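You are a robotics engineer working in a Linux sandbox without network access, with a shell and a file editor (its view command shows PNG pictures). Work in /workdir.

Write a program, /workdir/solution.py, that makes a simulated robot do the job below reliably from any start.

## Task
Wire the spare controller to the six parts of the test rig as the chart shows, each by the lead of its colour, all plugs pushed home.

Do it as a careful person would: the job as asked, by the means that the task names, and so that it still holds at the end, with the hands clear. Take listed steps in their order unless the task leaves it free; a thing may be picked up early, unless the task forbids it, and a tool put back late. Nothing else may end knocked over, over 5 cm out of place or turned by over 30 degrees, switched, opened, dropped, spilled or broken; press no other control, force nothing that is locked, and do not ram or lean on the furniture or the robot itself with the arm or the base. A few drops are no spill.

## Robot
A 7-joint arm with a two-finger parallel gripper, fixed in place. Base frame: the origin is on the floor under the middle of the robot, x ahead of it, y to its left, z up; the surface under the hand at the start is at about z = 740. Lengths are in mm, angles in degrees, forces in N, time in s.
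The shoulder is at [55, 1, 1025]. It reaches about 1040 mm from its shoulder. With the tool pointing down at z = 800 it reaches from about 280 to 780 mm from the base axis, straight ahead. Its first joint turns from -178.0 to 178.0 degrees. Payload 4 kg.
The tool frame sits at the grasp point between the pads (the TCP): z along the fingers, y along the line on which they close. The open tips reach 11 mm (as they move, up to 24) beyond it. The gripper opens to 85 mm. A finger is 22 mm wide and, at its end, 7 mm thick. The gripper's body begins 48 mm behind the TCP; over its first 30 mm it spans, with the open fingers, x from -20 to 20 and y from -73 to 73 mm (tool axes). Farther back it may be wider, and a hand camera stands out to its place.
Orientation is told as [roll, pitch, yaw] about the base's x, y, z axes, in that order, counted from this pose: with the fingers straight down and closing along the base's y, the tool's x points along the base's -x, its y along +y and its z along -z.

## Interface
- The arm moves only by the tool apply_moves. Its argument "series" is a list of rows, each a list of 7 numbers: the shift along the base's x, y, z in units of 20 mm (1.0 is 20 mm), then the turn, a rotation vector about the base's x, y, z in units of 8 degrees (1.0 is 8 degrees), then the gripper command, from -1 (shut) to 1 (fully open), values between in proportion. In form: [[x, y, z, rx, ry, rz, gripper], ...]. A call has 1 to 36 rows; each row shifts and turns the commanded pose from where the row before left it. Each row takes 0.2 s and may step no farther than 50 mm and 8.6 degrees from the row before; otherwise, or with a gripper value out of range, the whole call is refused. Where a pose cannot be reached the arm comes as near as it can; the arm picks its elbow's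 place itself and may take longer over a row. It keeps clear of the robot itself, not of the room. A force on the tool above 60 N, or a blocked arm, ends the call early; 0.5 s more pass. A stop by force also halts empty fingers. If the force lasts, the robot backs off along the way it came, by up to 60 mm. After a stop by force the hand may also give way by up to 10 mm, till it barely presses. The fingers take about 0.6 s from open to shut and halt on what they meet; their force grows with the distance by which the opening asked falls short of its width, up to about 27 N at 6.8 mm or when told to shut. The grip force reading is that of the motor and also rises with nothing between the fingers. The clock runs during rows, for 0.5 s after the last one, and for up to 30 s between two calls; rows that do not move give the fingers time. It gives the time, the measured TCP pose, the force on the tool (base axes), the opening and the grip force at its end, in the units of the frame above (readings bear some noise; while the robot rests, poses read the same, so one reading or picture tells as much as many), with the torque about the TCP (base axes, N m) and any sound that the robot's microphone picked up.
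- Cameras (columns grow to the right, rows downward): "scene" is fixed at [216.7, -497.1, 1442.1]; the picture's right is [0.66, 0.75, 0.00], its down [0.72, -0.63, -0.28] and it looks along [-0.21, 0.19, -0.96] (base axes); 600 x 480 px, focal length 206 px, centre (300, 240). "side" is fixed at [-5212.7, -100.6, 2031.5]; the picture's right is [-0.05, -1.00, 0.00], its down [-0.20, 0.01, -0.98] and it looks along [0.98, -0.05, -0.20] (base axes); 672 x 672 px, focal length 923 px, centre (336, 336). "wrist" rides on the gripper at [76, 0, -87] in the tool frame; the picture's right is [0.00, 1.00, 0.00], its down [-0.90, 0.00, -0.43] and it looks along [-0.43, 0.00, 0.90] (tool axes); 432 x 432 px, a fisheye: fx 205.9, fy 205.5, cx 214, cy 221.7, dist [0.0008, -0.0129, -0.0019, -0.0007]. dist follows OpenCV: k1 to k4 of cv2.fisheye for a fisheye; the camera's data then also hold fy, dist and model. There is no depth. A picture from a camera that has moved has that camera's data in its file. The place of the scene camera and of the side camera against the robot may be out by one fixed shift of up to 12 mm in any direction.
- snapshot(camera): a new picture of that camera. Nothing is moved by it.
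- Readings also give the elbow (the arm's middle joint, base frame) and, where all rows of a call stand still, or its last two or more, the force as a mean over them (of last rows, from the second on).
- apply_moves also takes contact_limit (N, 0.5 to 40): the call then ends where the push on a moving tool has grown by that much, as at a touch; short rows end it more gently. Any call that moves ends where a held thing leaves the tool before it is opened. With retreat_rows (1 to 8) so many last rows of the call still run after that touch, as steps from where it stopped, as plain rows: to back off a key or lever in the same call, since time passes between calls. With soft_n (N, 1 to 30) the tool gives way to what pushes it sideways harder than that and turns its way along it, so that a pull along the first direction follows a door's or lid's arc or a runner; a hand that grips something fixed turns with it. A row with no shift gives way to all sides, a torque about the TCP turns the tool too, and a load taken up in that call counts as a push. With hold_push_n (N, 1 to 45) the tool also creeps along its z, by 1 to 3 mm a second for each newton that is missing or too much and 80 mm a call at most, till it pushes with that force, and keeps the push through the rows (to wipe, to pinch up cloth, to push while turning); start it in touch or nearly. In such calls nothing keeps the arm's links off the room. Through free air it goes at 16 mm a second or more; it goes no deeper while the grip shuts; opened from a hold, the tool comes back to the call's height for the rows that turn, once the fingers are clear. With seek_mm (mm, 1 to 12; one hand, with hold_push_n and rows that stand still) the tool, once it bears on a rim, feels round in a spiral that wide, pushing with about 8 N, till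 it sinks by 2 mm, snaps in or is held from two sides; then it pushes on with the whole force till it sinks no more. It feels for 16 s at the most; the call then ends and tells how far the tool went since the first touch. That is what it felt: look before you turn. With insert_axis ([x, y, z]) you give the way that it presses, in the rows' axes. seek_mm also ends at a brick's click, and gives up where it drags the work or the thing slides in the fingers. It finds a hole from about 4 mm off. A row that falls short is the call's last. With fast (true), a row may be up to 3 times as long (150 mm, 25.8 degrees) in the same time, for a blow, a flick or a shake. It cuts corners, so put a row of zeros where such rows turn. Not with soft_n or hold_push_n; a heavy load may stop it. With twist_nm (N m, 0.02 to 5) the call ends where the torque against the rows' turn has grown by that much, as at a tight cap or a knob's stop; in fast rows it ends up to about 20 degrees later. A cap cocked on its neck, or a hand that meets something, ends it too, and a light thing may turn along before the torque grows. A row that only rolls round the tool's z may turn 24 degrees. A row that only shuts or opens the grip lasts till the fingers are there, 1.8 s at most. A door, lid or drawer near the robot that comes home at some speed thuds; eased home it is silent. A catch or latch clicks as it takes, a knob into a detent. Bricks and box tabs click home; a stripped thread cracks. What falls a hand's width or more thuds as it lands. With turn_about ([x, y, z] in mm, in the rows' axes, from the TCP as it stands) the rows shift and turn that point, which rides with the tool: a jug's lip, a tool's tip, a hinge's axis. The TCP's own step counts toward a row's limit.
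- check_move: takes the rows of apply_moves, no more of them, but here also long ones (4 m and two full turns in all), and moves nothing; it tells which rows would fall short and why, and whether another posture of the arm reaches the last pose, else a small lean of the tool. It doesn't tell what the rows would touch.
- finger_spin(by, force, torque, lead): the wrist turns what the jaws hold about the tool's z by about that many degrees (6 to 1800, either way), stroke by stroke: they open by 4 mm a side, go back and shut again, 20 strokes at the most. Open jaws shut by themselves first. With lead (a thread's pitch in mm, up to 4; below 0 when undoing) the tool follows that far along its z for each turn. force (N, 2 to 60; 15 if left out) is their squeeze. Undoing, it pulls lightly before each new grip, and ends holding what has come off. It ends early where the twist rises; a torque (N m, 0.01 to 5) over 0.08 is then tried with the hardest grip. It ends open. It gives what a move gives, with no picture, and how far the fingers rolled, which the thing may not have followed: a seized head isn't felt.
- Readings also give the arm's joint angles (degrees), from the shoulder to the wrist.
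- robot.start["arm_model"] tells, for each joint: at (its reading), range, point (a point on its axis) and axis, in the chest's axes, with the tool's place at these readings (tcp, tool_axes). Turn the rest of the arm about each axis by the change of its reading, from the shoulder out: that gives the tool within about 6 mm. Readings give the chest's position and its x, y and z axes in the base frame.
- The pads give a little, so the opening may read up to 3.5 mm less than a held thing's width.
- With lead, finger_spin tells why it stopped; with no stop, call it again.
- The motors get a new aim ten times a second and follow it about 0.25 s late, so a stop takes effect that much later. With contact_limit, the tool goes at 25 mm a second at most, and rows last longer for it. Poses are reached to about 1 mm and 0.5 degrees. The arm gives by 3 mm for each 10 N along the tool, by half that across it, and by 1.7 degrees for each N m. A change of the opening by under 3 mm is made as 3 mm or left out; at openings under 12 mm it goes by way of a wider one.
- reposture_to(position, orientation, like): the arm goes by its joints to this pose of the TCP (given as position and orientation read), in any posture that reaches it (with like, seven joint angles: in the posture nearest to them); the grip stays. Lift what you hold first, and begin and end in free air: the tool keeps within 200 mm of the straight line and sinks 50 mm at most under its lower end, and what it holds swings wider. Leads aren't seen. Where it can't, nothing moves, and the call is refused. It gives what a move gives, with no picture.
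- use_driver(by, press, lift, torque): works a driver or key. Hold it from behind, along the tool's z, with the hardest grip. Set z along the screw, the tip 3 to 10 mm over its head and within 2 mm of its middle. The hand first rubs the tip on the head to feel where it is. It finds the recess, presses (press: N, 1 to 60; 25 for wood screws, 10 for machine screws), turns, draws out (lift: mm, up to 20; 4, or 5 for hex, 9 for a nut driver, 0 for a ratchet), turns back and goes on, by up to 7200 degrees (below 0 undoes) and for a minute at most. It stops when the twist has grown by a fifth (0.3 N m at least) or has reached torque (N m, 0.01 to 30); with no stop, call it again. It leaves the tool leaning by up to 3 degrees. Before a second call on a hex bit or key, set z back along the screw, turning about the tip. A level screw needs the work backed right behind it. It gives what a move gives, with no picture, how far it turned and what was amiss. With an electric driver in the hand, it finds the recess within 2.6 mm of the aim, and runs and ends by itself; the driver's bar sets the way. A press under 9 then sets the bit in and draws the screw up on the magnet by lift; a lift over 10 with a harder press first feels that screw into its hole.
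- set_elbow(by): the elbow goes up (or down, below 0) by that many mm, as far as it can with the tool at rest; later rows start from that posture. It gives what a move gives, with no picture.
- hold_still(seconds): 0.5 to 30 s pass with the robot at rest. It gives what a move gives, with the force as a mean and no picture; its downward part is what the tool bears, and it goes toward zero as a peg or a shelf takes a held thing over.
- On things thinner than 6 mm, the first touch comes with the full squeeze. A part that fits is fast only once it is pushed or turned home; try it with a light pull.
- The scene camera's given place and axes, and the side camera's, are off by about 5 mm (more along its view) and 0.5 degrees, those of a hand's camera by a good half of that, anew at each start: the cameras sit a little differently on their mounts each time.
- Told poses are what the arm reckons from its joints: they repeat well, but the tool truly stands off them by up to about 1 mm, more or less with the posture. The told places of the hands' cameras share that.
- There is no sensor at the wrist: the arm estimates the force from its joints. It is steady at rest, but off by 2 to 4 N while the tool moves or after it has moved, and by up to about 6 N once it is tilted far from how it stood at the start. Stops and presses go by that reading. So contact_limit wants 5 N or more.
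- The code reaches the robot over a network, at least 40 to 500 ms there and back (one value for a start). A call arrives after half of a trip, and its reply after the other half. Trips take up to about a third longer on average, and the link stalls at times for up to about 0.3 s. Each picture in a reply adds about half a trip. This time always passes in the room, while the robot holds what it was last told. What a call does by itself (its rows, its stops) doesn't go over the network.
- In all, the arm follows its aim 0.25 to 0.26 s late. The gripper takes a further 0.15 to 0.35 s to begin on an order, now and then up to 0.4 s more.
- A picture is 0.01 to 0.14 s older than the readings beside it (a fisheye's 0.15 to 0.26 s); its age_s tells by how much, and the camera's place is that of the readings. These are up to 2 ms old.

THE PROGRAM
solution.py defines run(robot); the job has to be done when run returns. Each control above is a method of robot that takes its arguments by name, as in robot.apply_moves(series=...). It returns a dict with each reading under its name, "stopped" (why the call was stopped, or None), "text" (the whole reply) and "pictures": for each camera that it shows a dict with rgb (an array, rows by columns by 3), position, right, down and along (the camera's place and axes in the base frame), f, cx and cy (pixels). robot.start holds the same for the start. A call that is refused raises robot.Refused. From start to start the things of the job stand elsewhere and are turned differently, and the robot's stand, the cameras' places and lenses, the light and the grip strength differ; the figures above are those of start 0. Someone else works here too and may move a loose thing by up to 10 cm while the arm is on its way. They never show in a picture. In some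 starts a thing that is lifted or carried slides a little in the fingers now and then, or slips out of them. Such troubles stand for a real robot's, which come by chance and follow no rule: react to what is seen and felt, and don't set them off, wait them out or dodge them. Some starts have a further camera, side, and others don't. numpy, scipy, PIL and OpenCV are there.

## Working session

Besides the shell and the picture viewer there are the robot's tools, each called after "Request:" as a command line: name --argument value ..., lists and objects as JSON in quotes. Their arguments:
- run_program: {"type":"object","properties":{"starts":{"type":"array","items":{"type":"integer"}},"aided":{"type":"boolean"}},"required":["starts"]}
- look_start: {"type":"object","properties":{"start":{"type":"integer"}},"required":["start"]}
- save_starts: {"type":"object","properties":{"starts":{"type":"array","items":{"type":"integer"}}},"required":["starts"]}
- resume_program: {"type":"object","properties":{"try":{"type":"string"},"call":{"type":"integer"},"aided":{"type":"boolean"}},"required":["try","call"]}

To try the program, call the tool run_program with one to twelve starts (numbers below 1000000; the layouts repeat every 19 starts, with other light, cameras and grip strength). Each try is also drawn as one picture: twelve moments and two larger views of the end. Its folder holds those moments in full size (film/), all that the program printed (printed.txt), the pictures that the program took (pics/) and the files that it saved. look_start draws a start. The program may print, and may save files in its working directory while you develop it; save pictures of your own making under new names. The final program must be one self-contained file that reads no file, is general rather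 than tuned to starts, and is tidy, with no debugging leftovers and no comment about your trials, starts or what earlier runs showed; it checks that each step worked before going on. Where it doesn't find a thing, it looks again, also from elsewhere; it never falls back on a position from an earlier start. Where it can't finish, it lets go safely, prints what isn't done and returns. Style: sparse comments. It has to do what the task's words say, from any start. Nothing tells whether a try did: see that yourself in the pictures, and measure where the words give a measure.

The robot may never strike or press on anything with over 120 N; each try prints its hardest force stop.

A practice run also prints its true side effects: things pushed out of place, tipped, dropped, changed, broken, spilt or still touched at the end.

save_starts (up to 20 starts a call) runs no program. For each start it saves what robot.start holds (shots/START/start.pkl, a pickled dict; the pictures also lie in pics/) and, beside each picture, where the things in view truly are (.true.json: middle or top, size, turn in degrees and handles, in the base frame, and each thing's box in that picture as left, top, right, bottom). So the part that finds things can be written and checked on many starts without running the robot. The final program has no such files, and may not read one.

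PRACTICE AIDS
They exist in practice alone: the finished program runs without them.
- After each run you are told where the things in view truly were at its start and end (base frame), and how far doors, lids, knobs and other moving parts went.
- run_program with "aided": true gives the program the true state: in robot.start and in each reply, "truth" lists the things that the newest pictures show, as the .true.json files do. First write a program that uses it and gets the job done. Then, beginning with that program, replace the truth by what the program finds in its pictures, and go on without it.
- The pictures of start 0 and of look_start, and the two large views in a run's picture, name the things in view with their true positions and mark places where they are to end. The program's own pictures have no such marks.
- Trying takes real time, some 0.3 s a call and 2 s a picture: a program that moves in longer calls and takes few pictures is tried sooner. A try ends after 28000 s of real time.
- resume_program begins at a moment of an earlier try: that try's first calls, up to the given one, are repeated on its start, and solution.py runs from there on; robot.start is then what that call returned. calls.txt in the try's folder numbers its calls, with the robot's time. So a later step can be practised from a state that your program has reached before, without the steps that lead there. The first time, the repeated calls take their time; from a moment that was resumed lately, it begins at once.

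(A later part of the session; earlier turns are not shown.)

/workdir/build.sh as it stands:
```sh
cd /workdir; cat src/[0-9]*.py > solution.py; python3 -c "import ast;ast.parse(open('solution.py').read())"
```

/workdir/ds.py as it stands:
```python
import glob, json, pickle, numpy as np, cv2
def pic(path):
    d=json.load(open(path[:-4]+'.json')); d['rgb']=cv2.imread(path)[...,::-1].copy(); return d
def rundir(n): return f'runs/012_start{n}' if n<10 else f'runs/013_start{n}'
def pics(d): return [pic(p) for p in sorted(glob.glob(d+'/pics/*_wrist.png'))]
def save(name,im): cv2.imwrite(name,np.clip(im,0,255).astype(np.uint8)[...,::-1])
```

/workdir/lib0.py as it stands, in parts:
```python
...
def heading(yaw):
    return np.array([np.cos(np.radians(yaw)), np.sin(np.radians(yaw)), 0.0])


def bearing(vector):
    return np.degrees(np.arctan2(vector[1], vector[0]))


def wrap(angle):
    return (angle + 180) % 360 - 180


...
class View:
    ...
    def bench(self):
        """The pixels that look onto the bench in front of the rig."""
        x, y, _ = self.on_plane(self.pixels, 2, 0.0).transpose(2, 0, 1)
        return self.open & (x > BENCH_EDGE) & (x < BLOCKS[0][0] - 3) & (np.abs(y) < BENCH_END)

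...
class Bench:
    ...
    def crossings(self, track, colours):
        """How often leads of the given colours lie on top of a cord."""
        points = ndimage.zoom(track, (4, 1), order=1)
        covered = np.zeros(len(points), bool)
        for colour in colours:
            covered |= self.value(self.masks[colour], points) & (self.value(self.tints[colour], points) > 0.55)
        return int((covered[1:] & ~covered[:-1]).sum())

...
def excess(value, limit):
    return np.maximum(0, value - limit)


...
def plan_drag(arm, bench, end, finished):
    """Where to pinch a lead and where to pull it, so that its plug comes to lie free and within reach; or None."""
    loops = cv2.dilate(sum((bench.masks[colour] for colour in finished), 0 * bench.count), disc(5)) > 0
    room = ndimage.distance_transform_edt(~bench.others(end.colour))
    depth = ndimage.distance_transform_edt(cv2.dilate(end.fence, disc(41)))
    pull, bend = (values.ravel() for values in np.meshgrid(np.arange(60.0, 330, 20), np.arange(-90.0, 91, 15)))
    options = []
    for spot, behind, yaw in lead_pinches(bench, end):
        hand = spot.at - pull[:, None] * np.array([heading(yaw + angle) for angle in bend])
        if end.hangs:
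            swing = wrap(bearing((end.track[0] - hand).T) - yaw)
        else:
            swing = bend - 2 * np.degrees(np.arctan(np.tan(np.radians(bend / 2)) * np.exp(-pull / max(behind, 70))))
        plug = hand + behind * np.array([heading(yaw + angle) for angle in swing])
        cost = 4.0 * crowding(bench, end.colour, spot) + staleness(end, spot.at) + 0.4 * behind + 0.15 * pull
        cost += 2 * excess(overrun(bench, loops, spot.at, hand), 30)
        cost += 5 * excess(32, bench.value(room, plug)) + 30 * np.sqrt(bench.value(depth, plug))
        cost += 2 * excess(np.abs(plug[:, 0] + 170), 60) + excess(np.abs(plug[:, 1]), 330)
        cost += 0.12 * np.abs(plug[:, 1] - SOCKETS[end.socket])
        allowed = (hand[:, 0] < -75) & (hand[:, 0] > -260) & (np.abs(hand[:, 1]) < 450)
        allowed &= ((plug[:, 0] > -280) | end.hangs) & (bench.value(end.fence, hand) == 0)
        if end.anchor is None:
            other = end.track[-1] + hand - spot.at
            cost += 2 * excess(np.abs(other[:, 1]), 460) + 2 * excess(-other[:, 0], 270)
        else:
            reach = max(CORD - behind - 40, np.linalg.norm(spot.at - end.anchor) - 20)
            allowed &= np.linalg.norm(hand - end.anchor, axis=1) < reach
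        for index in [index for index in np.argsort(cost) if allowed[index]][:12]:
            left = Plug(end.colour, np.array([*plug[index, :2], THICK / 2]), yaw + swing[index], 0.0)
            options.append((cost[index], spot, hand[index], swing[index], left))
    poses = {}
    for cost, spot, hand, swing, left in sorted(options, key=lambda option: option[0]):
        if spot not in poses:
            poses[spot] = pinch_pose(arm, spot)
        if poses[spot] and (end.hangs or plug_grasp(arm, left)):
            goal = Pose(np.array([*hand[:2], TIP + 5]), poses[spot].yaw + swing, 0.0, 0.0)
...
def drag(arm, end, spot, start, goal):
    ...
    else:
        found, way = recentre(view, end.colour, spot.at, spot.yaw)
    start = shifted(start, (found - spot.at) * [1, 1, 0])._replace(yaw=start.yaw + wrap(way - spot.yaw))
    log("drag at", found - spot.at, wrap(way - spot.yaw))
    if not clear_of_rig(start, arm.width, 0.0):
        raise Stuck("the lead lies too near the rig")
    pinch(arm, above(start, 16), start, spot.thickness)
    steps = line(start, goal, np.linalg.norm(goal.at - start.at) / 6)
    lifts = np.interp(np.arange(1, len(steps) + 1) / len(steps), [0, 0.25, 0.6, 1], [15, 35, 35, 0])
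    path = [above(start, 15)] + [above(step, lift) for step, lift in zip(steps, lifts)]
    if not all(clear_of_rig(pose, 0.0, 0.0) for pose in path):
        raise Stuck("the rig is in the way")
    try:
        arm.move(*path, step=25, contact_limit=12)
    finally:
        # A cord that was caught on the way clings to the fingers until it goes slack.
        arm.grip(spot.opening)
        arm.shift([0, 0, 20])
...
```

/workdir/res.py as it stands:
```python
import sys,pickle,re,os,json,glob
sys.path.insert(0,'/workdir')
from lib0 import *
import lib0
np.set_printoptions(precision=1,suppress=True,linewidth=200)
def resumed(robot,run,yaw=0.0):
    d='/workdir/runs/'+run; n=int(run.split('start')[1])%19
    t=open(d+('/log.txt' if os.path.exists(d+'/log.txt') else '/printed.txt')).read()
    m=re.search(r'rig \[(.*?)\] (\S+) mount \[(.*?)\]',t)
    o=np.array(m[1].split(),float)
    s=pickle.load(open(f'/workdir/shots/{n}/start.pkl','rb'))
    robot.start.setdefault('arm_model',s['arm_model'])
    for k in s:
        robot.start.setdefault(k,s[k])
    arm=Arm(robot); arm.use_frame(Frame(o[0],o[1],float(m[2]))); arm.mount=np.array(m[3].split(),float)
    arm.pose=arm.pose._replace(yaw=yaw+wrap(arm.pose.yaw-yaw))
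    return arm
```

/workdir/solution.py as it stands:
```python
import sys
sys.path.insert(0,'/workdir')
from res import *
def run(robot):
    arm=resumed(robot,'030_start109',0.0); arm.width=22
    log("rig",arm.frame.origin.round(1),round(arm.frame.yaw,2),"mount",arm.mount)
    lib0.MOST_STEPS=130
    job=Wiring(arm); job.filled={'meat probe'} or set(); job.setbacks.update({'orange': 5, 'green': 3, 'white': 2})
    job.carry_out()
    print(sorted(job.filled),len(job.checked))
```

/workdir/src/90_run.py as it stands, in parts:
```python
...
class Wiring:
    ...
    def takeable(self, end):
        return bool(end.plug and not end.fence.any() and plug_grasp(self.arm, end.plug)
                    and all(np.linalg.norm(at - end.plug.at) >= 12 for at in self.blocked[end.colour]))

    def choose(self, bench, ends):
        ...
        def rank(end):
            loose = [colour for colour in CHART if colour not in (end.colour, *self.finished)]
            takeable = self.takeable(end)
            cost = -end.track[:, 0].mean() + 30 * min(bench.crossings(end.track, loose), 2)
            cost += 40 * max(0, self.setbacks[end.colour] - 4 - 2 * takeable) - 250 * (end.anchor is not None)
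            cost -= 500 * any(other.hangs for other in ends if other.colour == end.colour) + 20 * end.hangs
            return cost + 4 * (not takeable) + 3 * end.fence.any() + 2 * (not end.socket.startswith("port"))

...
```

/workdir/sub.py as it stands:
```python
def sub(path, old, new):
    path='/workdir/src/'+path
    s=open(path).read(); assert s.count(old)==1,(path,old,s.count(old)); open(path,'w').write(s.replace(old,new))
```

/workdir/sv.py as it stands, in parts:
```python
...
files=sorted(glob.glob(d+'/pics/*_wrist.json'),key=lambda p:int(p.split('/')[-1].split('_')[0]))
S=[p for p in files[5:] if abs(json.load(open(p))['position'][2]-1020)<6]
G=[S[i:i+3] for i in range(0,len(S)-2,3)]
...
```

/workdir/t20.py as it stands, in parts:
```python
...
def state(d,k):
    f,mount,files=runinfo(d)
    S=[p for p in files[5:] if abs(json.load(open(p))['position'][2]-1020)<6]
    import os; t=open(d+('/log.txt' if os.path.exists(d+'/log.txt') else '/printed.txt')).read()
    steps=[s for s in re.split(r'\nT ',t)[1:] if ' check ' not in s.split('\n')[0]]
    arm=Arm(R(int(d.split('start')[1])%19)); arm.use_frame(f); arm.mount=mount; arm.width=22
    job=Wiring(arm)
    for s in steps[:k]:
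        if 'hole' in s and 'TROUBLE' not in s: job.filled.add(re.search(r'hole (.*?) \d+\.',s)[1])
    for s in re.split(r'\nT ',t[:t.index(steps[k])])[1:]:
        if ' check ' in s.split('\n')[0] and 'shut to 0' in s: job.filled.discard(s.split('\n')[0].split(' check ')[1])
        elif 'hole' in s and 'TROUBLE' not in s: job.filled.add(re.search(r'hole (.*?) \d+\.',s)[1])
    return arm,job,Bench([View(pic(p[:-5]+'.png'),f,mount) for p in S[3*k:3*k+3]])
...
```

```bash
cd /workdir; python3 sm.py runs/031_start109 | cut -c1-250; python3 mkres.py 030_start109 17 7
```

```text
rig [528.9 289.3 740. ] -0.1 mount [ 2.3  1.4  4.1 -0.3  0.1 -0.1]
#0 544.7 orange igniter [orange [-66.7 193.9 6 ] 80.5 0.0] True hidden [orange HANGS] | close [-66.9 194.8 6 ] 81.1 -0.4] 0.01 | way False 0 | pinch 11.9 | hole igniter 0.0 [-0.9 0.8 -0 ] | push [ 0.6 0.6 -1 ] True
#1 603.2 orange port 3 None False hidden [orange HANGS] | drag 115 at(-270.1 -46.7 2 -147.6 4 ) roll0.0 to(-95.7 172.3 29.3) yaw -147.6>-134.7 | pinch 2.3
#2 668.7 orange port 3 None False hidden [orange HANGS] | drag 175 at(-286.9 37.1 2 -153.6 4 ) roll0.0 to(-146.8 179.9 29.3) yaw -153.6>-140.1 | pinch 2.3
#3 732.2 orange port 3 None False hidden [orange HANGS] | drag 312 at(-277.7 86.7 2 152.7 4 ) roll0.0 to(-100.5 -43.7 29.3) yaw 152.7>138.6 | pinch 3.3
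#4 786.6 orange port 3 None False hidden [orange HANGS] | drag 313 at(-252.3 46.6 2 176 4 ) roll0.0 to(-127.9 319.6 29.3) yaw -4.0>61.6 | pinch 2.6
#5 832.4 orange port 3 None False hidden [orange HANGS] | drag 412 at(-245.9 221.5 2 -179.2 4 ) roll0.0 to(-103.1 28.6 29.3) yaw 180.8>156.0 | pinch 2.6
#6 894.3 orange port 3 None False hidden [orange HANGS] | drag 367 at(-277.2 121.9 2 162.8 4 ) roll0.0 to(-87.6 10.4 29.3) yaw 162.8>148.7 | pinch 3.3
#7 949.2 orange port 3 [orange [-185.4 73.6 6 ] -114.6 0.0] True | close [-177 95.3 9.3] 77.6 -9.7] 0.24 | TROUBLE Blocked(the plug is not to be seen there) None []
#8 991.8 orange port 3 None False hidden [orange HANGS] | drag 386 at(-292.8 72.4 2 177.6 4 ) roll0.0 to(-83.9 227.3 29.3) yaw -2.4>40.5 | pinch 2.6
#9 1041.8 white port 6 [white [-189.4 77.5 6 ] 82.7 0.0] True | close [-191.2 76.9 5.9] 84.5 4.4] 0.1 | way False 2312 | way True 808 | TROUBLE Blocked(there is no room for the fingers) None []
#10 1079.7 white port 6 [white [-189.5 77.8 6 ] 82.4 0.0] False | drag 79 at(-203 -41.6 2 81.9 4 ) roll0.0 to(-219.4 -200.7 29.3) yaw 81.9>81.9 | pinch 3.3
#11 1124.5 white port 6 [white [-199.9 -81.6 6 ] 59.0 0.0] True | close [-199.5 -81.4 5.1] 57.5 2.1] 0.09 | way False 72 | pinch 11.9 | hole port 6 0.0 [-0.9 0.6 -0 ] | push [ 1.4 0.2 -1.3] True
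#12 1184.7 orange port 3 [orange [-238.8 216.8 6 ] -102.0 0.0] True | close [-238.7 215.6 6.2] -102.9 -1.3] 0.01 | way False 608 | way True 176 | pinch 11.9 | hole port 3 0.0 [-0.2 0.7 -0 ] | push [ 0.3 0.1 -1.4] True
#13 1249.7 green port 5 [green [-176.7 183.2 6 ] 100.0 0.0] True | close [-177.6 183.3 6.5] 101.0 1.6] 0.01 | way False 0 | pinch 11.9 | hole port 5 0.0 [-0.5 0.7 -0 ] | push [ 0.6 0.5 -0.6] True
#14 1303.9 green pit sensor [green [-122.4 -419 6 ] -144.5 0.0] True | close [-121.9 -418.8 6.3] -144.1 0.3] 0.01 | way False 0 | pinch 11.9 | STOP 1333.5 stopped in row 4: the held thing left the tool; the commanded pose is now the measured one | ca
#15 1355.5 green pit sensor [green [ -29.8 -469.6 6 ] -86.4 0.0] True | close [ -29.7 -469.7 6.1] -86.4 0.8] 0.01 | way False 0 | pinch 11.9 | hole pit sensor 0.0 [-0 0.4 -0 ] | push [ 0.5 0.4 -0.7] True
#16 1413.0 blue fan [blue [-227.9 372.5 6 ] 93.7 0.0] True | close [-229.3 371.9 6.1] 93.3 0.8] 0.01 | way False 0 | pinch 11.9 | hole fan 0.0 [-1.1 0.9 -0 ] | push [ 0.1 0.6 -0.6] True
#17 1469.2 blue port 1 [blue [-165.5 -191.2 6 ] -85.9 0.0] False fenced | drag 122 at(-169.3 -62.6 2 -83 4 ) roll0.0 to(-251.8 74.5 29.3) yaw -83.0>-61.8 | pinch 2.6
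#18 1522.4 blue port 1 [blue [-194.8 -42.7 6 ] -61.8 0.0] True | close [-194.2 -42.2 7.6] -61.7 -2.8] 0.0 | way False 320 | way True 24 | pinch 11.9 | hole port 1 0.0 [-0.4 1.2 -0 ] | push [ 0.9 1 -1.2] True
#19 1579.5 yellow auger [yellow [-199.6 -294.3 6 ] -91.0 0.0] True | close [-199.7 -294.9 6.9] -90.7 1.3] 0.02 | way False 0 | pinch 11.9 | hole auger 0.0 [ 0.2 0.7 -0 ] | push [ 0.8 0.2 -1 ] True
#20 1639.0 yellow port 4 [yellow [-195.2 182.6 6 ] 82.3 0.0] False fenced | drag 147 at(-198.5 15.2 2 90 4 ) roll0.0 to(-198.6 -164.8 29.3) yaw 90.0>90.0 | pinch 2.3
#21 1688.6 yellow port 4 [yellow [-205.6 2.3 6 ] 95.7 0.0] True | close [-206.7 3.5 5.6] 96.0 0.4] 0.02 | way False 8 | pinch 11.9 | hole port 4 0.0 [ 0.1 0.7 -0 ] | push [ 0 0.2 -0.2] True
#22 1747.5 red port 2 [red [-288.6 -134.7 6 ] -114.0 0.0] True | close [-288.3 -136.3 6.7] -113.5 0.9] 0.0 | way False 16 | pinch 11.9 | hole port 2 0.0 [-0.2 0.6 -0 ] | push [ 0.1 0.5 -0.9] True
#23 1811.6 red battery None False hidden [red] | drag 47 at(-299.6 403.4 2 96.5 4 ) roll0.0 to(-175.5 302.5 29.3) yaw 96.5>136.7 | pinch 3.3
#24 1858.8 red battery [red [-137.4 338.7 6 ] 48.8 0.0] True | close [-137.8 338.5 5.7] 49.2 1.0] 0.0 | way False 0 | pinch 11.9 | hole battery 12.0 [-1.2 1 -0 ] | push [ 0.2 0.5 -0.6] True
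  checks fan:0.43 ignit:0.89 port1:0.72 port2:0.7 port3:1.17 port4:0.55 port5:0.93 port6:0.9 pitse:0.24 auger:0.6 meatp:0.25
call 347 {'meat probe'} Counter({'white': 7, 'orange': 5, 'green': 3})
```

```bash
cd /workdir; sed -i 's/S=\[p for p in files\[5:\] if/S=[p for p in files[5 if "rig [" in t and "shoulder" in t else 0:] if/' sv.py; python3 sv.py runs/031_start109 "[0,1,2,3,4,5,6,7,8,9,10,12]" 1.8; sed -n 1,45p runs/031_start109/log.txt | cut -c1-200; sed -n 1,5p runs/031_start109/calls.txt
```

```text
   rig [528.9 289.3 740. ] -0.1 mount [ 2.3  1.4  4.1 -0.3  0.1 -0.1]
   
T 544.7 orange igniter ['orange', '[-66.7 193.9   6. ]', 80.5, 0.0] True  hidden ['orange HANGS']
   close ['orange', '[-66.9 194.8   6. ]', 81.1, -0.4] 0.01
   settled ['orange', '[-66.9 194.8   6. ]', 81.2, 0.0]
   way False 0
   pinch 11.9 29.7 [ 0.1 -0.1 -0.4] [1.8 0.9 1. ]
   nose [-15.8  -0.9  26.6] ['[-69.3 185.9  27.6]', 80.8, 15.1, 0.1]
   hole igniter 0.0 [-0.9  0.8 -0. ]
   push [ 0.6  0.6 -1. ] [ 0.1  0.1 -0.7] True
   
T 603.2 orange port 3 None False  hidden ['orange HANGS']
   drag plan 115 [-270.1  -46.7    2.  -147.6    4. ] ['[-270.1  -46.7   24.6]', -147.6, 0.0, 0.0] ['[-95.7 172.3  29.3]', -134.7, 0.0, 0.0] [-211.6   37.2    6. ]
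   drag at [ 1.6 -2.5  0. ] -10.0
   pinch 2.3 30.4 [0.1 0.3 0.6] [ 2.9  1.3 -0.5]
   
T 668.7 orange port 3 None False  hidden ['orange HANGS']
   drag plan 175 [-286.9   37.1    2.  -153.6    4. ] ['[-286.9   37.1   24.6]', -153.6, 0.0, 0.0] ['[-146.8  179.9   29.3]', -140.1, 0.0, 0.0] [-263.2   67.2    6. ]
   drag at [ 0.9 -1.8  0. ] -5.0
   pinch 2.3 30.1 [ 0.2 -0.   0.5] [ 2.1  0.4 -0.1]
   
T 732.2 orange port 3 None False  hidden ['orange HANGS']
   drag plan 312 [-277.7   86.7    2.   152.7    4. ] ['[-277.7   86.7   24.6]', 152.7, 0.0, 0.0] ['[-100.5  -43.7   29.3]', 138.6, 0.0, 0.0] [-301.    98.9    6. ]
   drag at [-1.4 -2.7  0. ] 0.0
   pinch 3.3 30.3 [-0.2  0.9  0.2] [ 1.7 -0.3  1. ]
   
T 786.6 orange port 3 None False  hidden ['orange HANGS']
   drag plan 313 [-252.3   46.6    2.   176.     4. ] ['[-252.3   46.6   24.6]', -4.0, 0.0, 0.0] ['[-127.9  319.6   29.3]', 61.6, 0.0, 0.0] [-267.1  112.     6. ]
   drag at [0. 0. 0.] -15.0
   pinch 2.6 29.5 [-0.1 -0.3  0.7] [2.2 1.6 0.2]
   
T 832.4 orange port 3 None False  hidden ['orange HANGS']
   drag plan 412 [-245.9  221.5    2.  -179.2    4. ] ['[-245.9  221.5   24.6]', 180.8, 0.0, 0.0] ['[-103.1   28.6   29.3]', 156.0, 0.0, 0.0] [-306.6  257.1    6. ]
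   drag at [ 0. -2.  0.] 5.0
   pinch 2.6 29.0 [ 0.   0.9 -0.4] [1.5 0.6 1.2]
   
T 894.3 orange port 3 None False  hidden ['orange HANGS']
   drag plan 367 [-277.2  121.9    2.   162.8    4. ] ['[-277.2  121.9   24.6]', 162.8, 0.0, 0.0] ['[-87.6  10.4  29.3]', 148.7, 0.0, 0.0] [-305.1  133.7    6. ]
   drag at [-1.2 -3.8  0. ] -5.0
   pinch 3.3 29.5 [-0.6  0.3  0.3] [ 1.1 -0.1 -0.8]
   
T 949.2 orange port 3 ['orange', '[-185.4   73.6    6. ]', -114.6, 0.0] True  hidden []
   close ['orange', '[-177.    95.3    9.3]', 77.6, -9.7] 0.24
   TROUBLE Blocked('the plug is not to be seen there') None []
   
1 1.0 s apply_moves
2 21.0 s reposture_to
3 23.4 s apply_moves
4 24.3 s snapshot
5 26.8 s set_elbow
```

View /workdir/v/a.png

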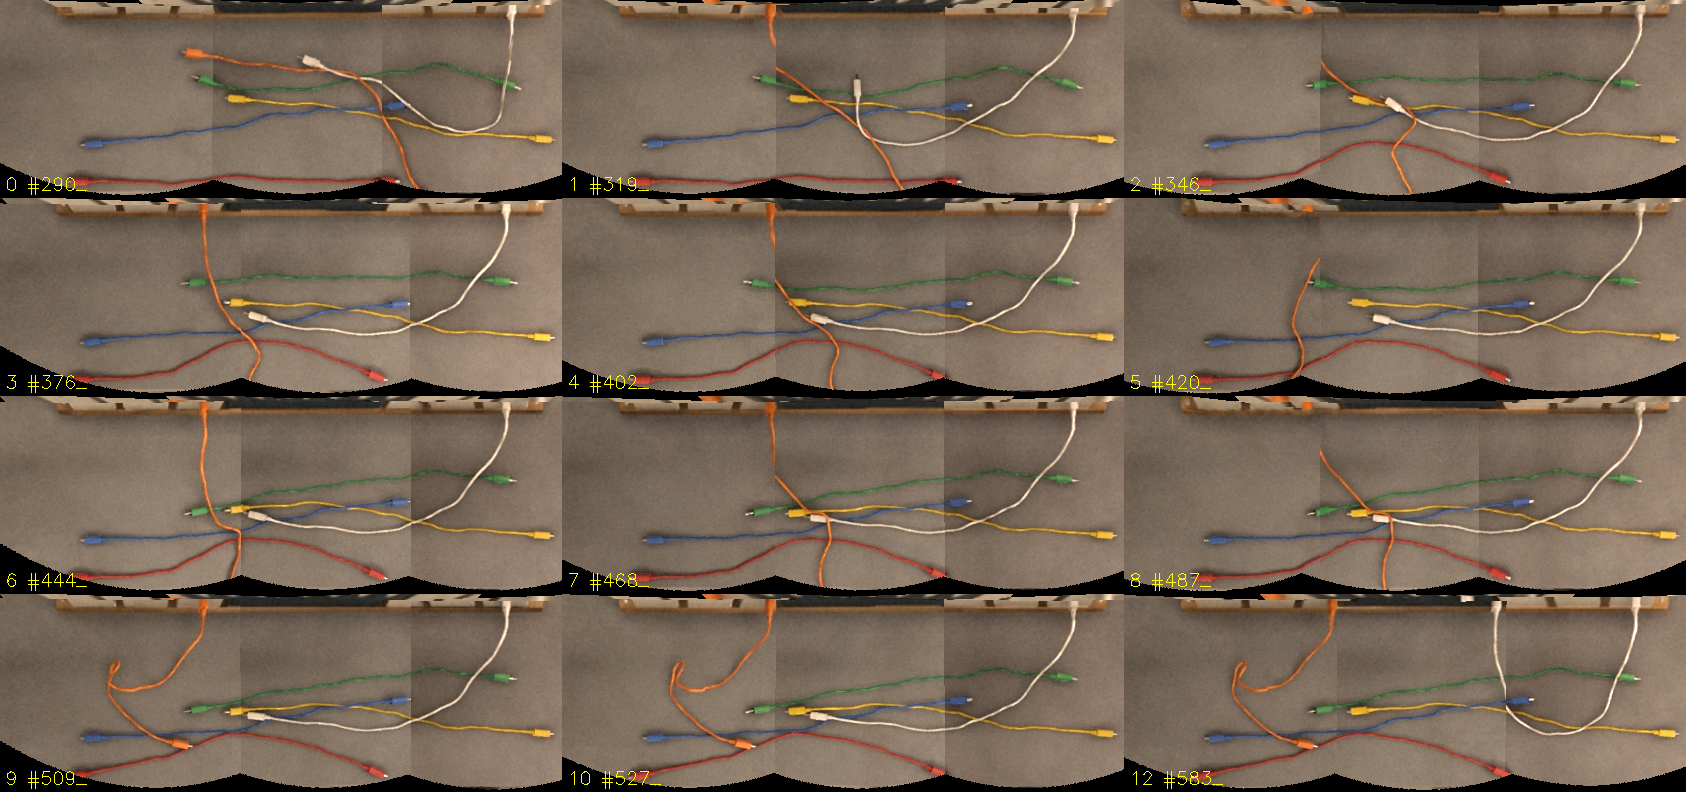

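```bash
cd /workdir; grep -l "can't be pinched" runs/02[1467]*/log.txt runs/03*/log.txt; python3 - <<'EOF'
from sub import sub
sub('60_drag.py','''        hand = spot.at - pull[:, None] * np.array([heading(yaw + angle) for angle in bend])
        if end.hangs:
            swing = wrap(bearing((end.track[0] - hand).T) - yaw)
        else:
            swing = bend - 2 * np.degrees(np.arctan(np.tan(np.radians(bend / 2)) * np.exp(-pull / max(behind, 70))))
''','''        swing = bend - 2 * np.degrees(np.arctan(np.tan(np.radians(bend / 2)) * np.exp(-pull / max(behind, 70))))
        hand = spot.at - pull[:, None] * np.array([heading(yaw + angle) for angle in bend])
''')
sub('60_drag.py','''    pull, bend = (values.ravel() for values in np.meshgrid(np.arange(60.0, 330, 20), np.arange(-90.0, 91, 15)))
''','''    pulls = np.arange(60.0, 470 if end.hangs else 330, 20)
    pull, bend = (values.ravel() for values in np.meshgrid(pulls, np.arange(-90.0, 91, 15)))
''')
sub('60_drag.py','''            allowed &= np.linalg.norm(hand - end.anchor, axis=1) < reach
''','''            slack = reach - np.linalg.norm(hand - end.anchor, axis=1)
            allowed &= slack > 0
            cost += 2 * excess(slack, 50) * end.hangs  # a bunched cord would spring back over the edge
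''')
sub('60_drag.py','''    lifts = np.interp(np.arange(1, len(steps) + 1) / len(steps), [0, 0.25, 0.6, 1], [15, 35, 35, 0])
''','''    top = 100 if end.hangs else 35
    lifts = np.interp(np.arange(1, len(steps) + 1) / len(steps), [0, 0.25, 0.6, 1], [15, top, top, 0])
''')
sub('90_run.py','''            takeable = self.takeable(end)
            cost = -end.track[:, 0].mean() + 30 * min(bench.crossings(end.track, loose), 2)
            cost += 40 * max(0, self.setbacks[end.colour] - 4 - 2 * takeable) - 250 * (end.anchor is not None)
            cost -= 500 * any(other.hangs for other in ends if other.colour == end.colour) + 20 * end.hangs
''','''            takeable, setbacks = self.takeable(end), self.setbacks[end.colour]
            cost = -end.track[:, 0].mean() + 30 * min(bench.crossings(end.track, loose), 2)
            cost += 40 * max(0, setbacks - (6 if takeable or end.hangs else 4)) - 250 * (end.anchor is not None)
            cost -= 500 * any(other.hangs for other in ends if other.colour == end.colour)
            cost -= 20 * (end.hangs and setbacks < 9)
''')
EOF
sh build.sh; cp solution.py lib0.py; sed -i 's/files\[5:\] if abs/files[5*("start109" not in d or "030" in d):] if abs/' t20.py; python3 t20.py 031_start109:1 031_start109:2 031_start109:3 031_start109:5 030_start109:12 030_start109:17 030_start101:15 030_start101:17 030_start101:21 030_start101:39 030_start104:18 030_start104:22| cut -c1-250 | sed 's/np.float64//g'
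```

```text
031_start109:1 orange port 3 False False True 100
    drag plan 208 [-263.  -43.    2. -151.    4.] Pose(at=array([-263.,  -43.,   25.]), yaw=(-151.11320414726723), tilt=0.0, roll=0.0) Pose(at=array([-191.,  371.,   29.]), yaw=(-111.07273614468087), tilt=0.0, roll=0.0) [-239.  19
2.0
031_start109:2 orange port 3 False False True 98
    drag plan 187 [-294.   34.    2. -151.    4.] Pose(at=array([-294.,   34.,   25.]), yaw=(-151.21273672486683), tilt=0.0, roll=0.0) Pose(at=array([-81., -77.,  29.]), yaw=(-197.35649243866172), tilt=0.0, roll=0.0) [-231.  -41. 
1.4
031_start109:3 orange port 3 False False True 75
    drag plan 322 [-271.   83.    2.  151.    4.] Pose(at=array([-271.,   83.,   25.]), yaw=(150.94515767142525), tilt=0.0, roll=0.0) Pose(at=array([-88.,   1.,  29.]), yaw=(150.94515767142525), tilt=0.0, roll=0.0) [-320.  105.   
1.7
031_start109:5 orange port 3 False False True 70
    drag plan 586 [-193.  234.    2. -179.    4.] Pose(at=array([-193.,  234.,   25.]), yaw=(180.7957659952049), tilt=0.0, roll=0.0) Pose(at=array([-76.,  96.,  29.]), yaw=(164.07611636988145), tilt=0.0, roll=0.0) [-413.  229.    
1.3
030_start109:12 orange port 3 False False True 125
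    drag plan 77 [-238. -181.    2. -161.    4.] Pose(at=array([-239., -177.,   26.]), yaw=(18.690416805482243), tilt=0.0, roll=-8.0) Pose(at=array([-143., -108.,   29.]), yaw=(29.48345988119745), tilt=0.0, roll=0.0) [-221. -159. 
1.9
030_start109:17 orange port 3 False False True 39
    drag plan 408 [-238. -147.    2. -159.    4.] Pose(at=array([-238., -147.,   25.]), yaw=(-158.74497019024167), tilt=0.0, roll=0.0) Pose(at=array([-97., 291.,  29.]), yaw=(-126.68034452683621), tilt=0.0, roll=0.0) [-279.  -14. 
1.7
030_start101:15 orange igniter False False True 80
    drag plan 362 [-214.  -49.    2. -125.    4.] Pose(at=array([-214.,  -49.,   25.]), yaw=(-125.26307785777679), tilt=0.0, roll=0.0) Pose(at=array([-145.,   73.,   29.]), yaw=(-125.26307785777679), tilt=0.0, roll=0.0) [-307. -21
1.3
030_start101:17 orange igniter False False True 101
    drag plan 417 [-126.  -42.    2.  177.    4.] Pose(at=array([-126.,  -42.,   25.]), yaw=(-182.9366668774669), tilt=0.0, roll=0.0) Pose(at=array([-89.,  72.,  29.]), yaw=(-174.93935361780103), tilt=0.0, roll=0.0) [-331. -213.  
1.2
030_start101:21 orange igniter False False True 85
    drag plan 155 [-286.  -76.    2. -165.    4.] Pose(at=array([-287.,  -73.,   26.]), yaw=(14.726149718926592), tilt=0.0, roll=-8.0) Pose(at=array([-92., 251.,  29.]), yaw=(51.70033951638845), tilt=0.0, roll=0.0) [-226.   84.   
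1.2
030_start101:39 orange port 3 False False True 91
    drag plan 221 [-292.   16.    2. -174.    4.] Pose(at=array([-292.,   16.,   25.]), yaw=(-174.19904953240336), tilt=0.0, roll=0.0) Pose(at=array([-103.,  -50.,   29.]), yaw=(-193.99416294481105), tilt=0.0, roll=0.0) [-283.  -2
0.3
030_start104:18 red port 2 False False True 127
    drag plan 82 [-271. -206.    2. -127.    4.] Pose(at=array([-268., -208.,   26.]), yaw=(-127.13930740390354), tilt=0.0, roll=-8.0) Pose(at=array([-203.,    3.,   29.]), yaw=(-113.13702009563433), tilt=0.0, roll=0.0) [-229.  -7
0.8
030_start104:22 yellow auger False False True 122
    drag plan 53 [-266. -421.    2. -134.    4.] Pose(at=array([-263., -423.,   26.]), yaw=(-133.71656881977003), tilt=0.0, roll=-8.0) Pose(at=array([-196., -277.,   29.]), yaw=(-120.25077129430645), tilt=0.0, roll=0.0) [-223. -32
0.4
```

View /workdir/v/a.png

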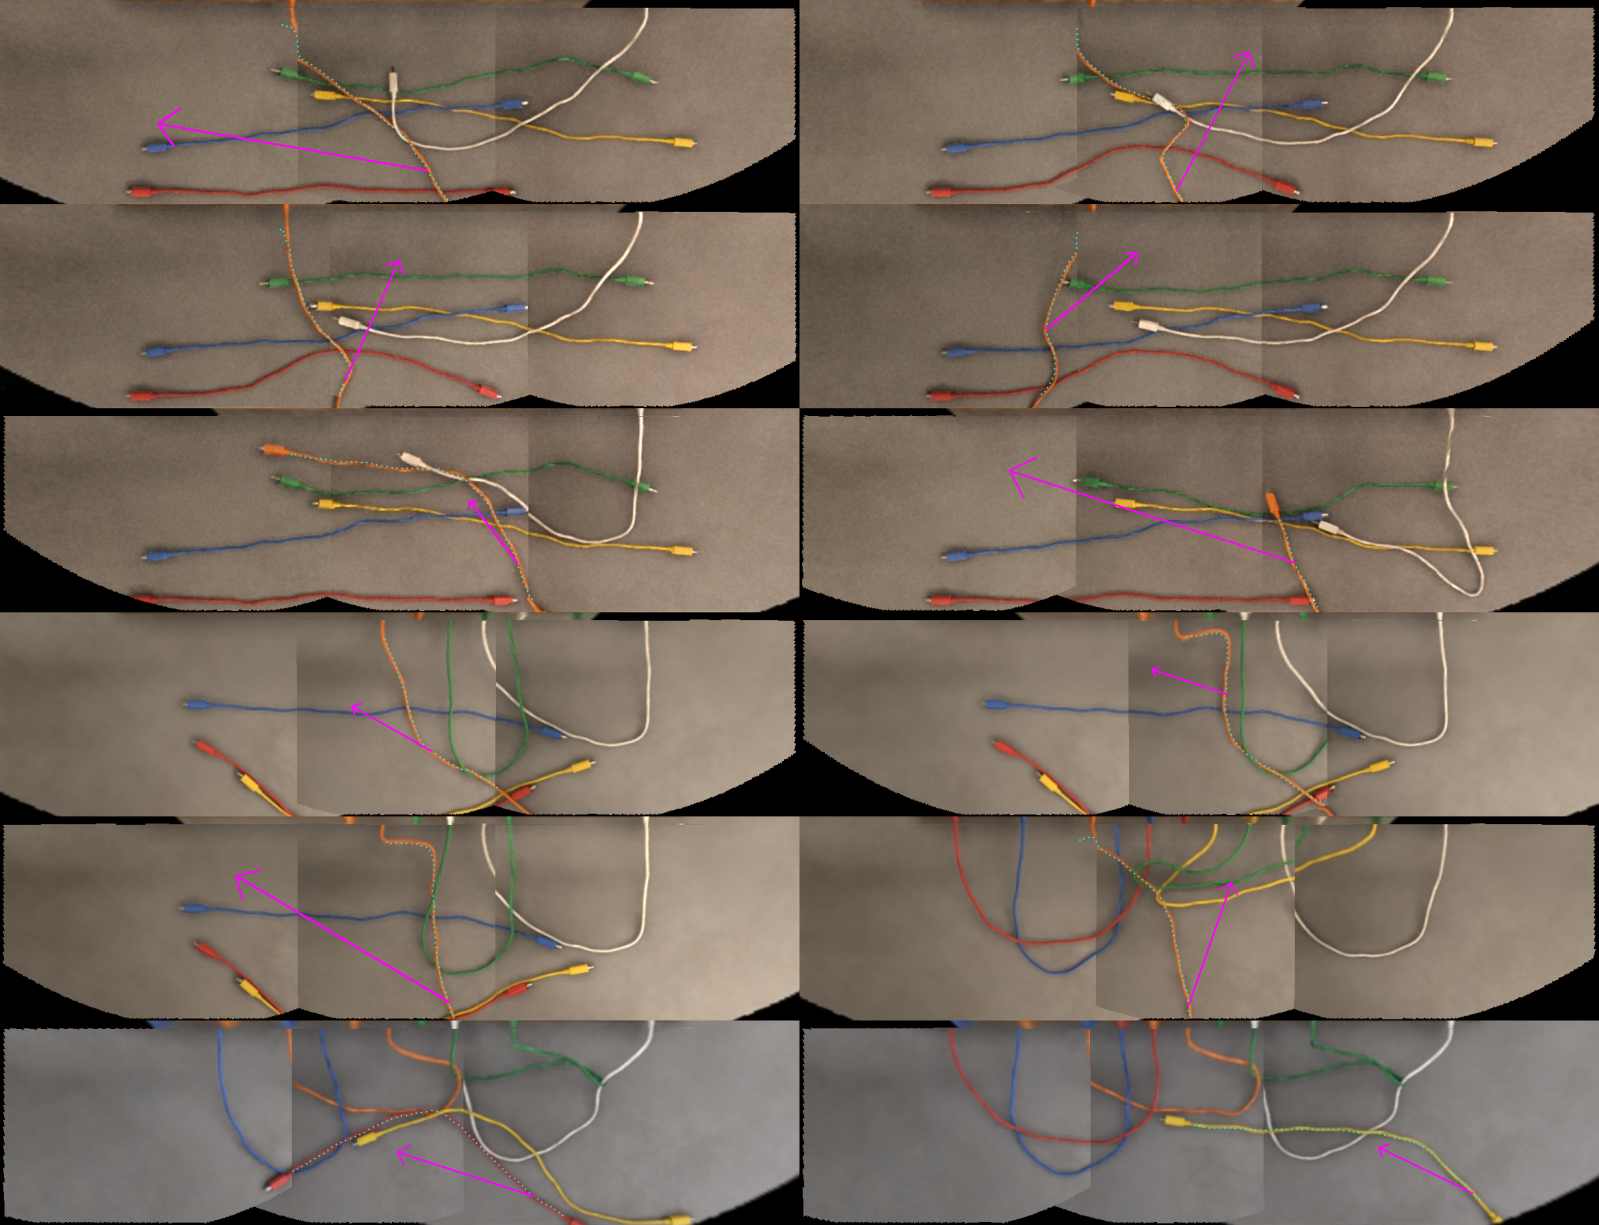

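```bash
cd /workdir; ls; wc -l src/*.py; cat src/60_drag.py
```

```text
__pycache__
bak
build.sh
cnt.txt
cv.py
dev.py
ds.py
geo.py
ih.py
inc.py
kin.py
lib0.py
libold.py
links.py
mkres.py
mont.py
nf.py
o1.txt
o2.txt
pics
pops.py
pv.py
res.py
rigfit.py
runs
shots
show.py
sm.py
solution.py
src
start0
strip.py
sub.py
sv.py
t1.py
t10.py
t11.py
t12.py
t13.py
t14.py
t15.py
t16.py
t17.py
t18.py
t19.py
t2.py
t20.py
t21.py
t3.py
t30.py
t31.py
t32.py
t33.py
t34.py
t4.py
t5.py
t6.py
t7.py
t8.py
t9.py
v
  154 src/00_head.py
  270 src/10_arm.py
   90 src/20_view.py
  153 src/30_rig.py
  138 src/40_leads.py
  204 src/50_hand.py
  175 src/60_drag.py
  203 src/90_run.py
 1387 total
class Spot(namedtuple("Spot", "x y z yaw thickness")):
    """A place on a lead at which it can be pinched."""

    @property
    def at(self):
        return np.array(self[:3])

    @property
    def opening(self):
        return PLUG_OPENING if self.thickness == THICK else CORD_OPENING


def crowding(bench, colour, spot):
    """How many mm^2 of other cord lie under the fingers when they stand astride a spot."""
    along, across = np.meshgrid(np.arange(-13.0, 14), np.arange(-spot.opening / 2 - 9, spot.opening / 2 + 10))
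    points = spot.at + along[..., None] * heading(spot.yaw) + across[..., None] * heading(spot.yaw + 90)
    own = bench.value(bench.masks[colour], points) & (np.abs(across) > spot.thickness / 2 + 5)
    return int((own | bench.value(bench.others(colour), points)).sum())


def cord_pinches(bench, colour, track):
    """Straight places of a cord, as (index in its track, direction toward the track's start)."""
    for index in range(4, len(track) - 4, 2):
        ahead, here, behind = track[index - 3], track[index], track[index + 3]
        straight = abs(wrap(bearing(ahead - here) - bearing(here - behind))) < 25
        if straight and bench.value(bench.masks[colour], track[index - 2:index + 3]).all():
            yield index, bearing(ahead - behind)


def pinch_pose(arm, spot):
    rolls = (0.0, -8.0, 8.0, -14.0, 14.0, -20.0, 20.0)[:7 if spot.thickness == THICK else 3]
    return workable(arm, (astride(spot.at - PAD * heading(way), way, 0.0, roll, 0.3, spot.opening)
                          for roll in rolls for way in (spot.yaw, spot.yaw + 180)), spot.opening)


def lead_pinches(bench, end):
    """Places to pinch a lead at, none of them before it has left the fenced area."""
    fenced = np.flatnonzero(bench.value(end.fence, end.track))
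    first = fenced[-1] + 3 if len(fenced) else 0
    unseen = 0 if end.plug else np.clip(CORD - 4 * len(end.track), 0, 250 if end.hangs else 100)
    if end.plug and not first:
        yield Spot(*end.plug.at, end.plug.yaw, THICK), 0.0, end.plug.yaw
    for index, yaw in cord_pinches(bench, end.colour, end.track):
        if index >= first:
            at = end.track[index]
            yield Spot(*at, yaw, 2 * CORD_Z), 4.0 * index + BODY / 2 + RELIEF + unseen, bearing(end.track[0] - at)


def excess(value, limit):
    return np.maximum(0, value - limit)


def staleness(end, at):
    """A cost for going back to where a lead has been tried already."""
    return sum(150 * np.exp(-np.linalg.norm(at - place) / 30) for place in end.tried)


def overrun(bench, cords, start, goals):
    """For each goal, how far the fingers would sweep one of the cords along on their way there."""
    ways = goals - start
    met = bench.value(cords, start + np.linspace(0, 1, 60)[:, None, None] * ways)
    return np.maximum.accumulate(met).mean(axis=0) * np.linalg.norm(ways, axis=1)


def plan_drag(arm, bench, end, finished):
    """Where to pinch a lead and where to pull it, so that its plug comes to lie free and within reach; or None."""
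    loops = cv2.dilate(sum((bench.masks[colour] for colour in finished), 0 * bench.count), disc(5)) > 0
    room = ndimage.distance_transform_edt(~bench.others(end.colour))
    depth = ndimage.distance_transform_edt(cv2.dilate(end.fence, disc(41)))
    pulls = np.arange(60.0, 470 if end.hangs else 330, 20)
    pull, bend = (values.ravel() for values in np.meshgrid(pulls, np.arange(-90.0, 91, 15)))
    options = []
    for spot, behind, yaw in lead_pinches(bench, end):
        swing = bend - 2 * np.degrees(np.arctan(np.tan(np.radians(bend / 2)) * np.exp(-pull / max(behind, 70))))
        hand = spot.at - pull[:, None] * np.array([heading(yaw + angle) for angle in bend])
        plug = hand + behind * np.array([heading(yaw + angle) for angle in swing])
        cost = 4.0 * crowding(bench, end.colour, spot) + staleness(end, spot.at) + 0.4 * behind + 0.15 * pull
        cost += 2 * excess(overrun(bench, loops, spot.at, hand), 30)
        cost += 5 * excess(32, bench.value(room, plug)) + 30 * np.sqrt(bench.value(depth, plug))
        cost += 2 * excess(np.abs(plug[:, 0] + 170), 60) + excess(np.abs(plug[:, 1]), 330)
        cost += 0.12 * np.abs(plug[:, 1] - SOCKETS[end.socket])
        allowed = (hand[:, 0] < -75) & (hand[:, 0] > -260) & (np.abs(hand[:, 1]) < 450)
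        allowed &= ((plug[:, 0] > -280) | end.hangs) & (bench.value(end.fence, hand) == 0)
        if end.anchor is None:
            other = end.track[-1] + hand - spot.at
            cost += 2 * excess(np.abs(other[:, 1]), 460) + 2 * excess(-other[:, 0], 270)
        else:
            reach = max(CORD - behind - 40, np.linalg.norm(spot.at - end.anchor) - 20)
            slack = reach - np.linalg.norm(hand - end.anchor, axis=1)
            allowed &= slack > 0
            cost += 2 * excess(slack, 50) * end.hangs  # a bunched cord would spring back over the edge
        for index in [index for index in np.argsort(cost) if allowed[index]][:12]:
            left = Plug(end.colour, np.array([*plug[index, :2], THICK / 2]), yaw + swing[index], 0.0)
            options.append((cost[index], spot, hand[index], swing[index], left))
    poses = {}
    for cost, spot, hand, swing, left in sorted(options, key=lambda option: option[0]):
        if spot not in poses:
            poses[spot] = pinch_pose(arm, spot)
        if poses[spot] and (end.hangs or plug_grasp(arm, left)):
            goal = Pose(np.array([*hand[:2], TIP + 5]), poses[spot].yaw + swing, 0.0, 0.0)
            if arm.fits(goal):
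                log("drag plan", round(cost), np.array(spot), poses[spot], goal, left.at)
                return spot, poses[spot], goal
    return None


def recentre(view, colour, at, yaw):
    """The point and direction of a cord near where it is expected."""
    along = np.arange(-12.0, 13, 2)[:, None]
    guesses = [(at + aside * heading(yaw + 90), yaw + swing) for aside in range(-12, 13) for swing in range(-20, 21, 5)]
    tint = cv2.GaussianBlur(np.float32(view.tints[colour]), (0, 0), 1.2)
    match = view.sample(np.array([point + along * heading(way) for point, way in guesses]), tint).mean(axis=1)
    if match.max() < 0.4:
        raise Stuck("the cord is not to be seen there")
    return guesses[match.argmax()]


def drag(arm, end, spot, start, goal):
    end.tried.append(spot.at)
    arm.width = spot.opening
    arm.travel(above(start), TRAVEL)
    view = arm.look()
    if spot.thickness == THICK:
        plug, misfit = fit_plug([view], end.plug)
        if misfit > 2 * MISFIT:
            raise Stuck("the plug is not to be seen there")
        found, way = plug.at, plug.yaw
    else:
        found, way = recentre(view, end.colour, spot.at, spot.yaw)
    start = shifted(start, (found - spot.at) * [1, 1, 0])._replace(yaw=start.yaw + wrap(way - spot.yaw))
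    log("drag at", found - spot.at, wrap(way - spot.yaw))
    if not clear_of_rig(start, arm.width, 0.0):
        raise Stuck("the lead lies too near the rig")
    pinch(arm, above(start, 16), start, spot.thickness)
    steps = line(start, goal, np.linalg.norm(goal.at - start.at) / 6)
    top = 100 if end.hangs else 35
    lifts = np.interp(np.arange(1, len(steps) + 1) / len(steps), [0, 0.25, 0.6, 1], [15, top, top, 0])
    path = [above(start, 15)] + [above(step, lift) for step, lift in zip(steps, lifts)]
    if not all(clear_of_rig(pose, 0.0, 0.0) for pose in path):
        raise Stuck("the rig is in the way")
    try:
        arm.move(*path, step=25, contact_limit=12)
    finally:
        # A cord that was caught on the way clings to the fingers until it goes slack.
        arm.grip(spot.opening)
        arm.shift([0, 0, 20])
        arm.run(line(arm.pose, above(start, 45), 25)[:4])


def rake(arm, bench, end):
    """Draw a cord that lies too near the rig for a pinch away from it, with the heel of the shut fingers."""
    def cost(index):
        at = end.track[index]
        lane = bench.value(bench.others(end.colour), grid(np.arange(-85, -10), at[1] + np.arange(-14, 15), 0))
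        return 0.3 * lane.sum() + 2 * abs(index - 10) + staleness(end, at)

    arm.width = 0.0
    last = len(end.track) - (0 if end.anchor is None else 35)
    for index in sorted((index for index in range(5, last) if end.track[index, 0] > NEAR_RIG), key=cost):
        x, y, _ = end.track[index]
        for tilt in (40.0, 30.0, 20.0):
            start = pose_with(HEEL, [min(x + 9, BLOCKS[0][0] - 1.5 - 2 * PAD * heading(tilt)[0]), y, -1.0], 0.0, tilt)
            if arm.reaches(above(start), start, shifted(start, [-60, 0, 0])):
                log("rake", end.track[index], start)
                end.tried.append(end.track[index])
                arm.travel(above(start), TRAVEL)
                arm.look()
                arm.move(above(start, 16))
                arm.run(line(arm.pose, start, 3), contact_limit=7)
                log("down", arm.pose.at - start.at, arm.force)
                arm.shift([-60, 0, 0], step=10, contact_limit=16)
                log("raked", arm.pose.at - start.at, arm.force)
                arm.shift([0, 0, 20])
                return arm.move(above(arm.pose, 10)._replace(tilt=TILT))
    raise Stuck("the lead can't be pinched anywhere")
```

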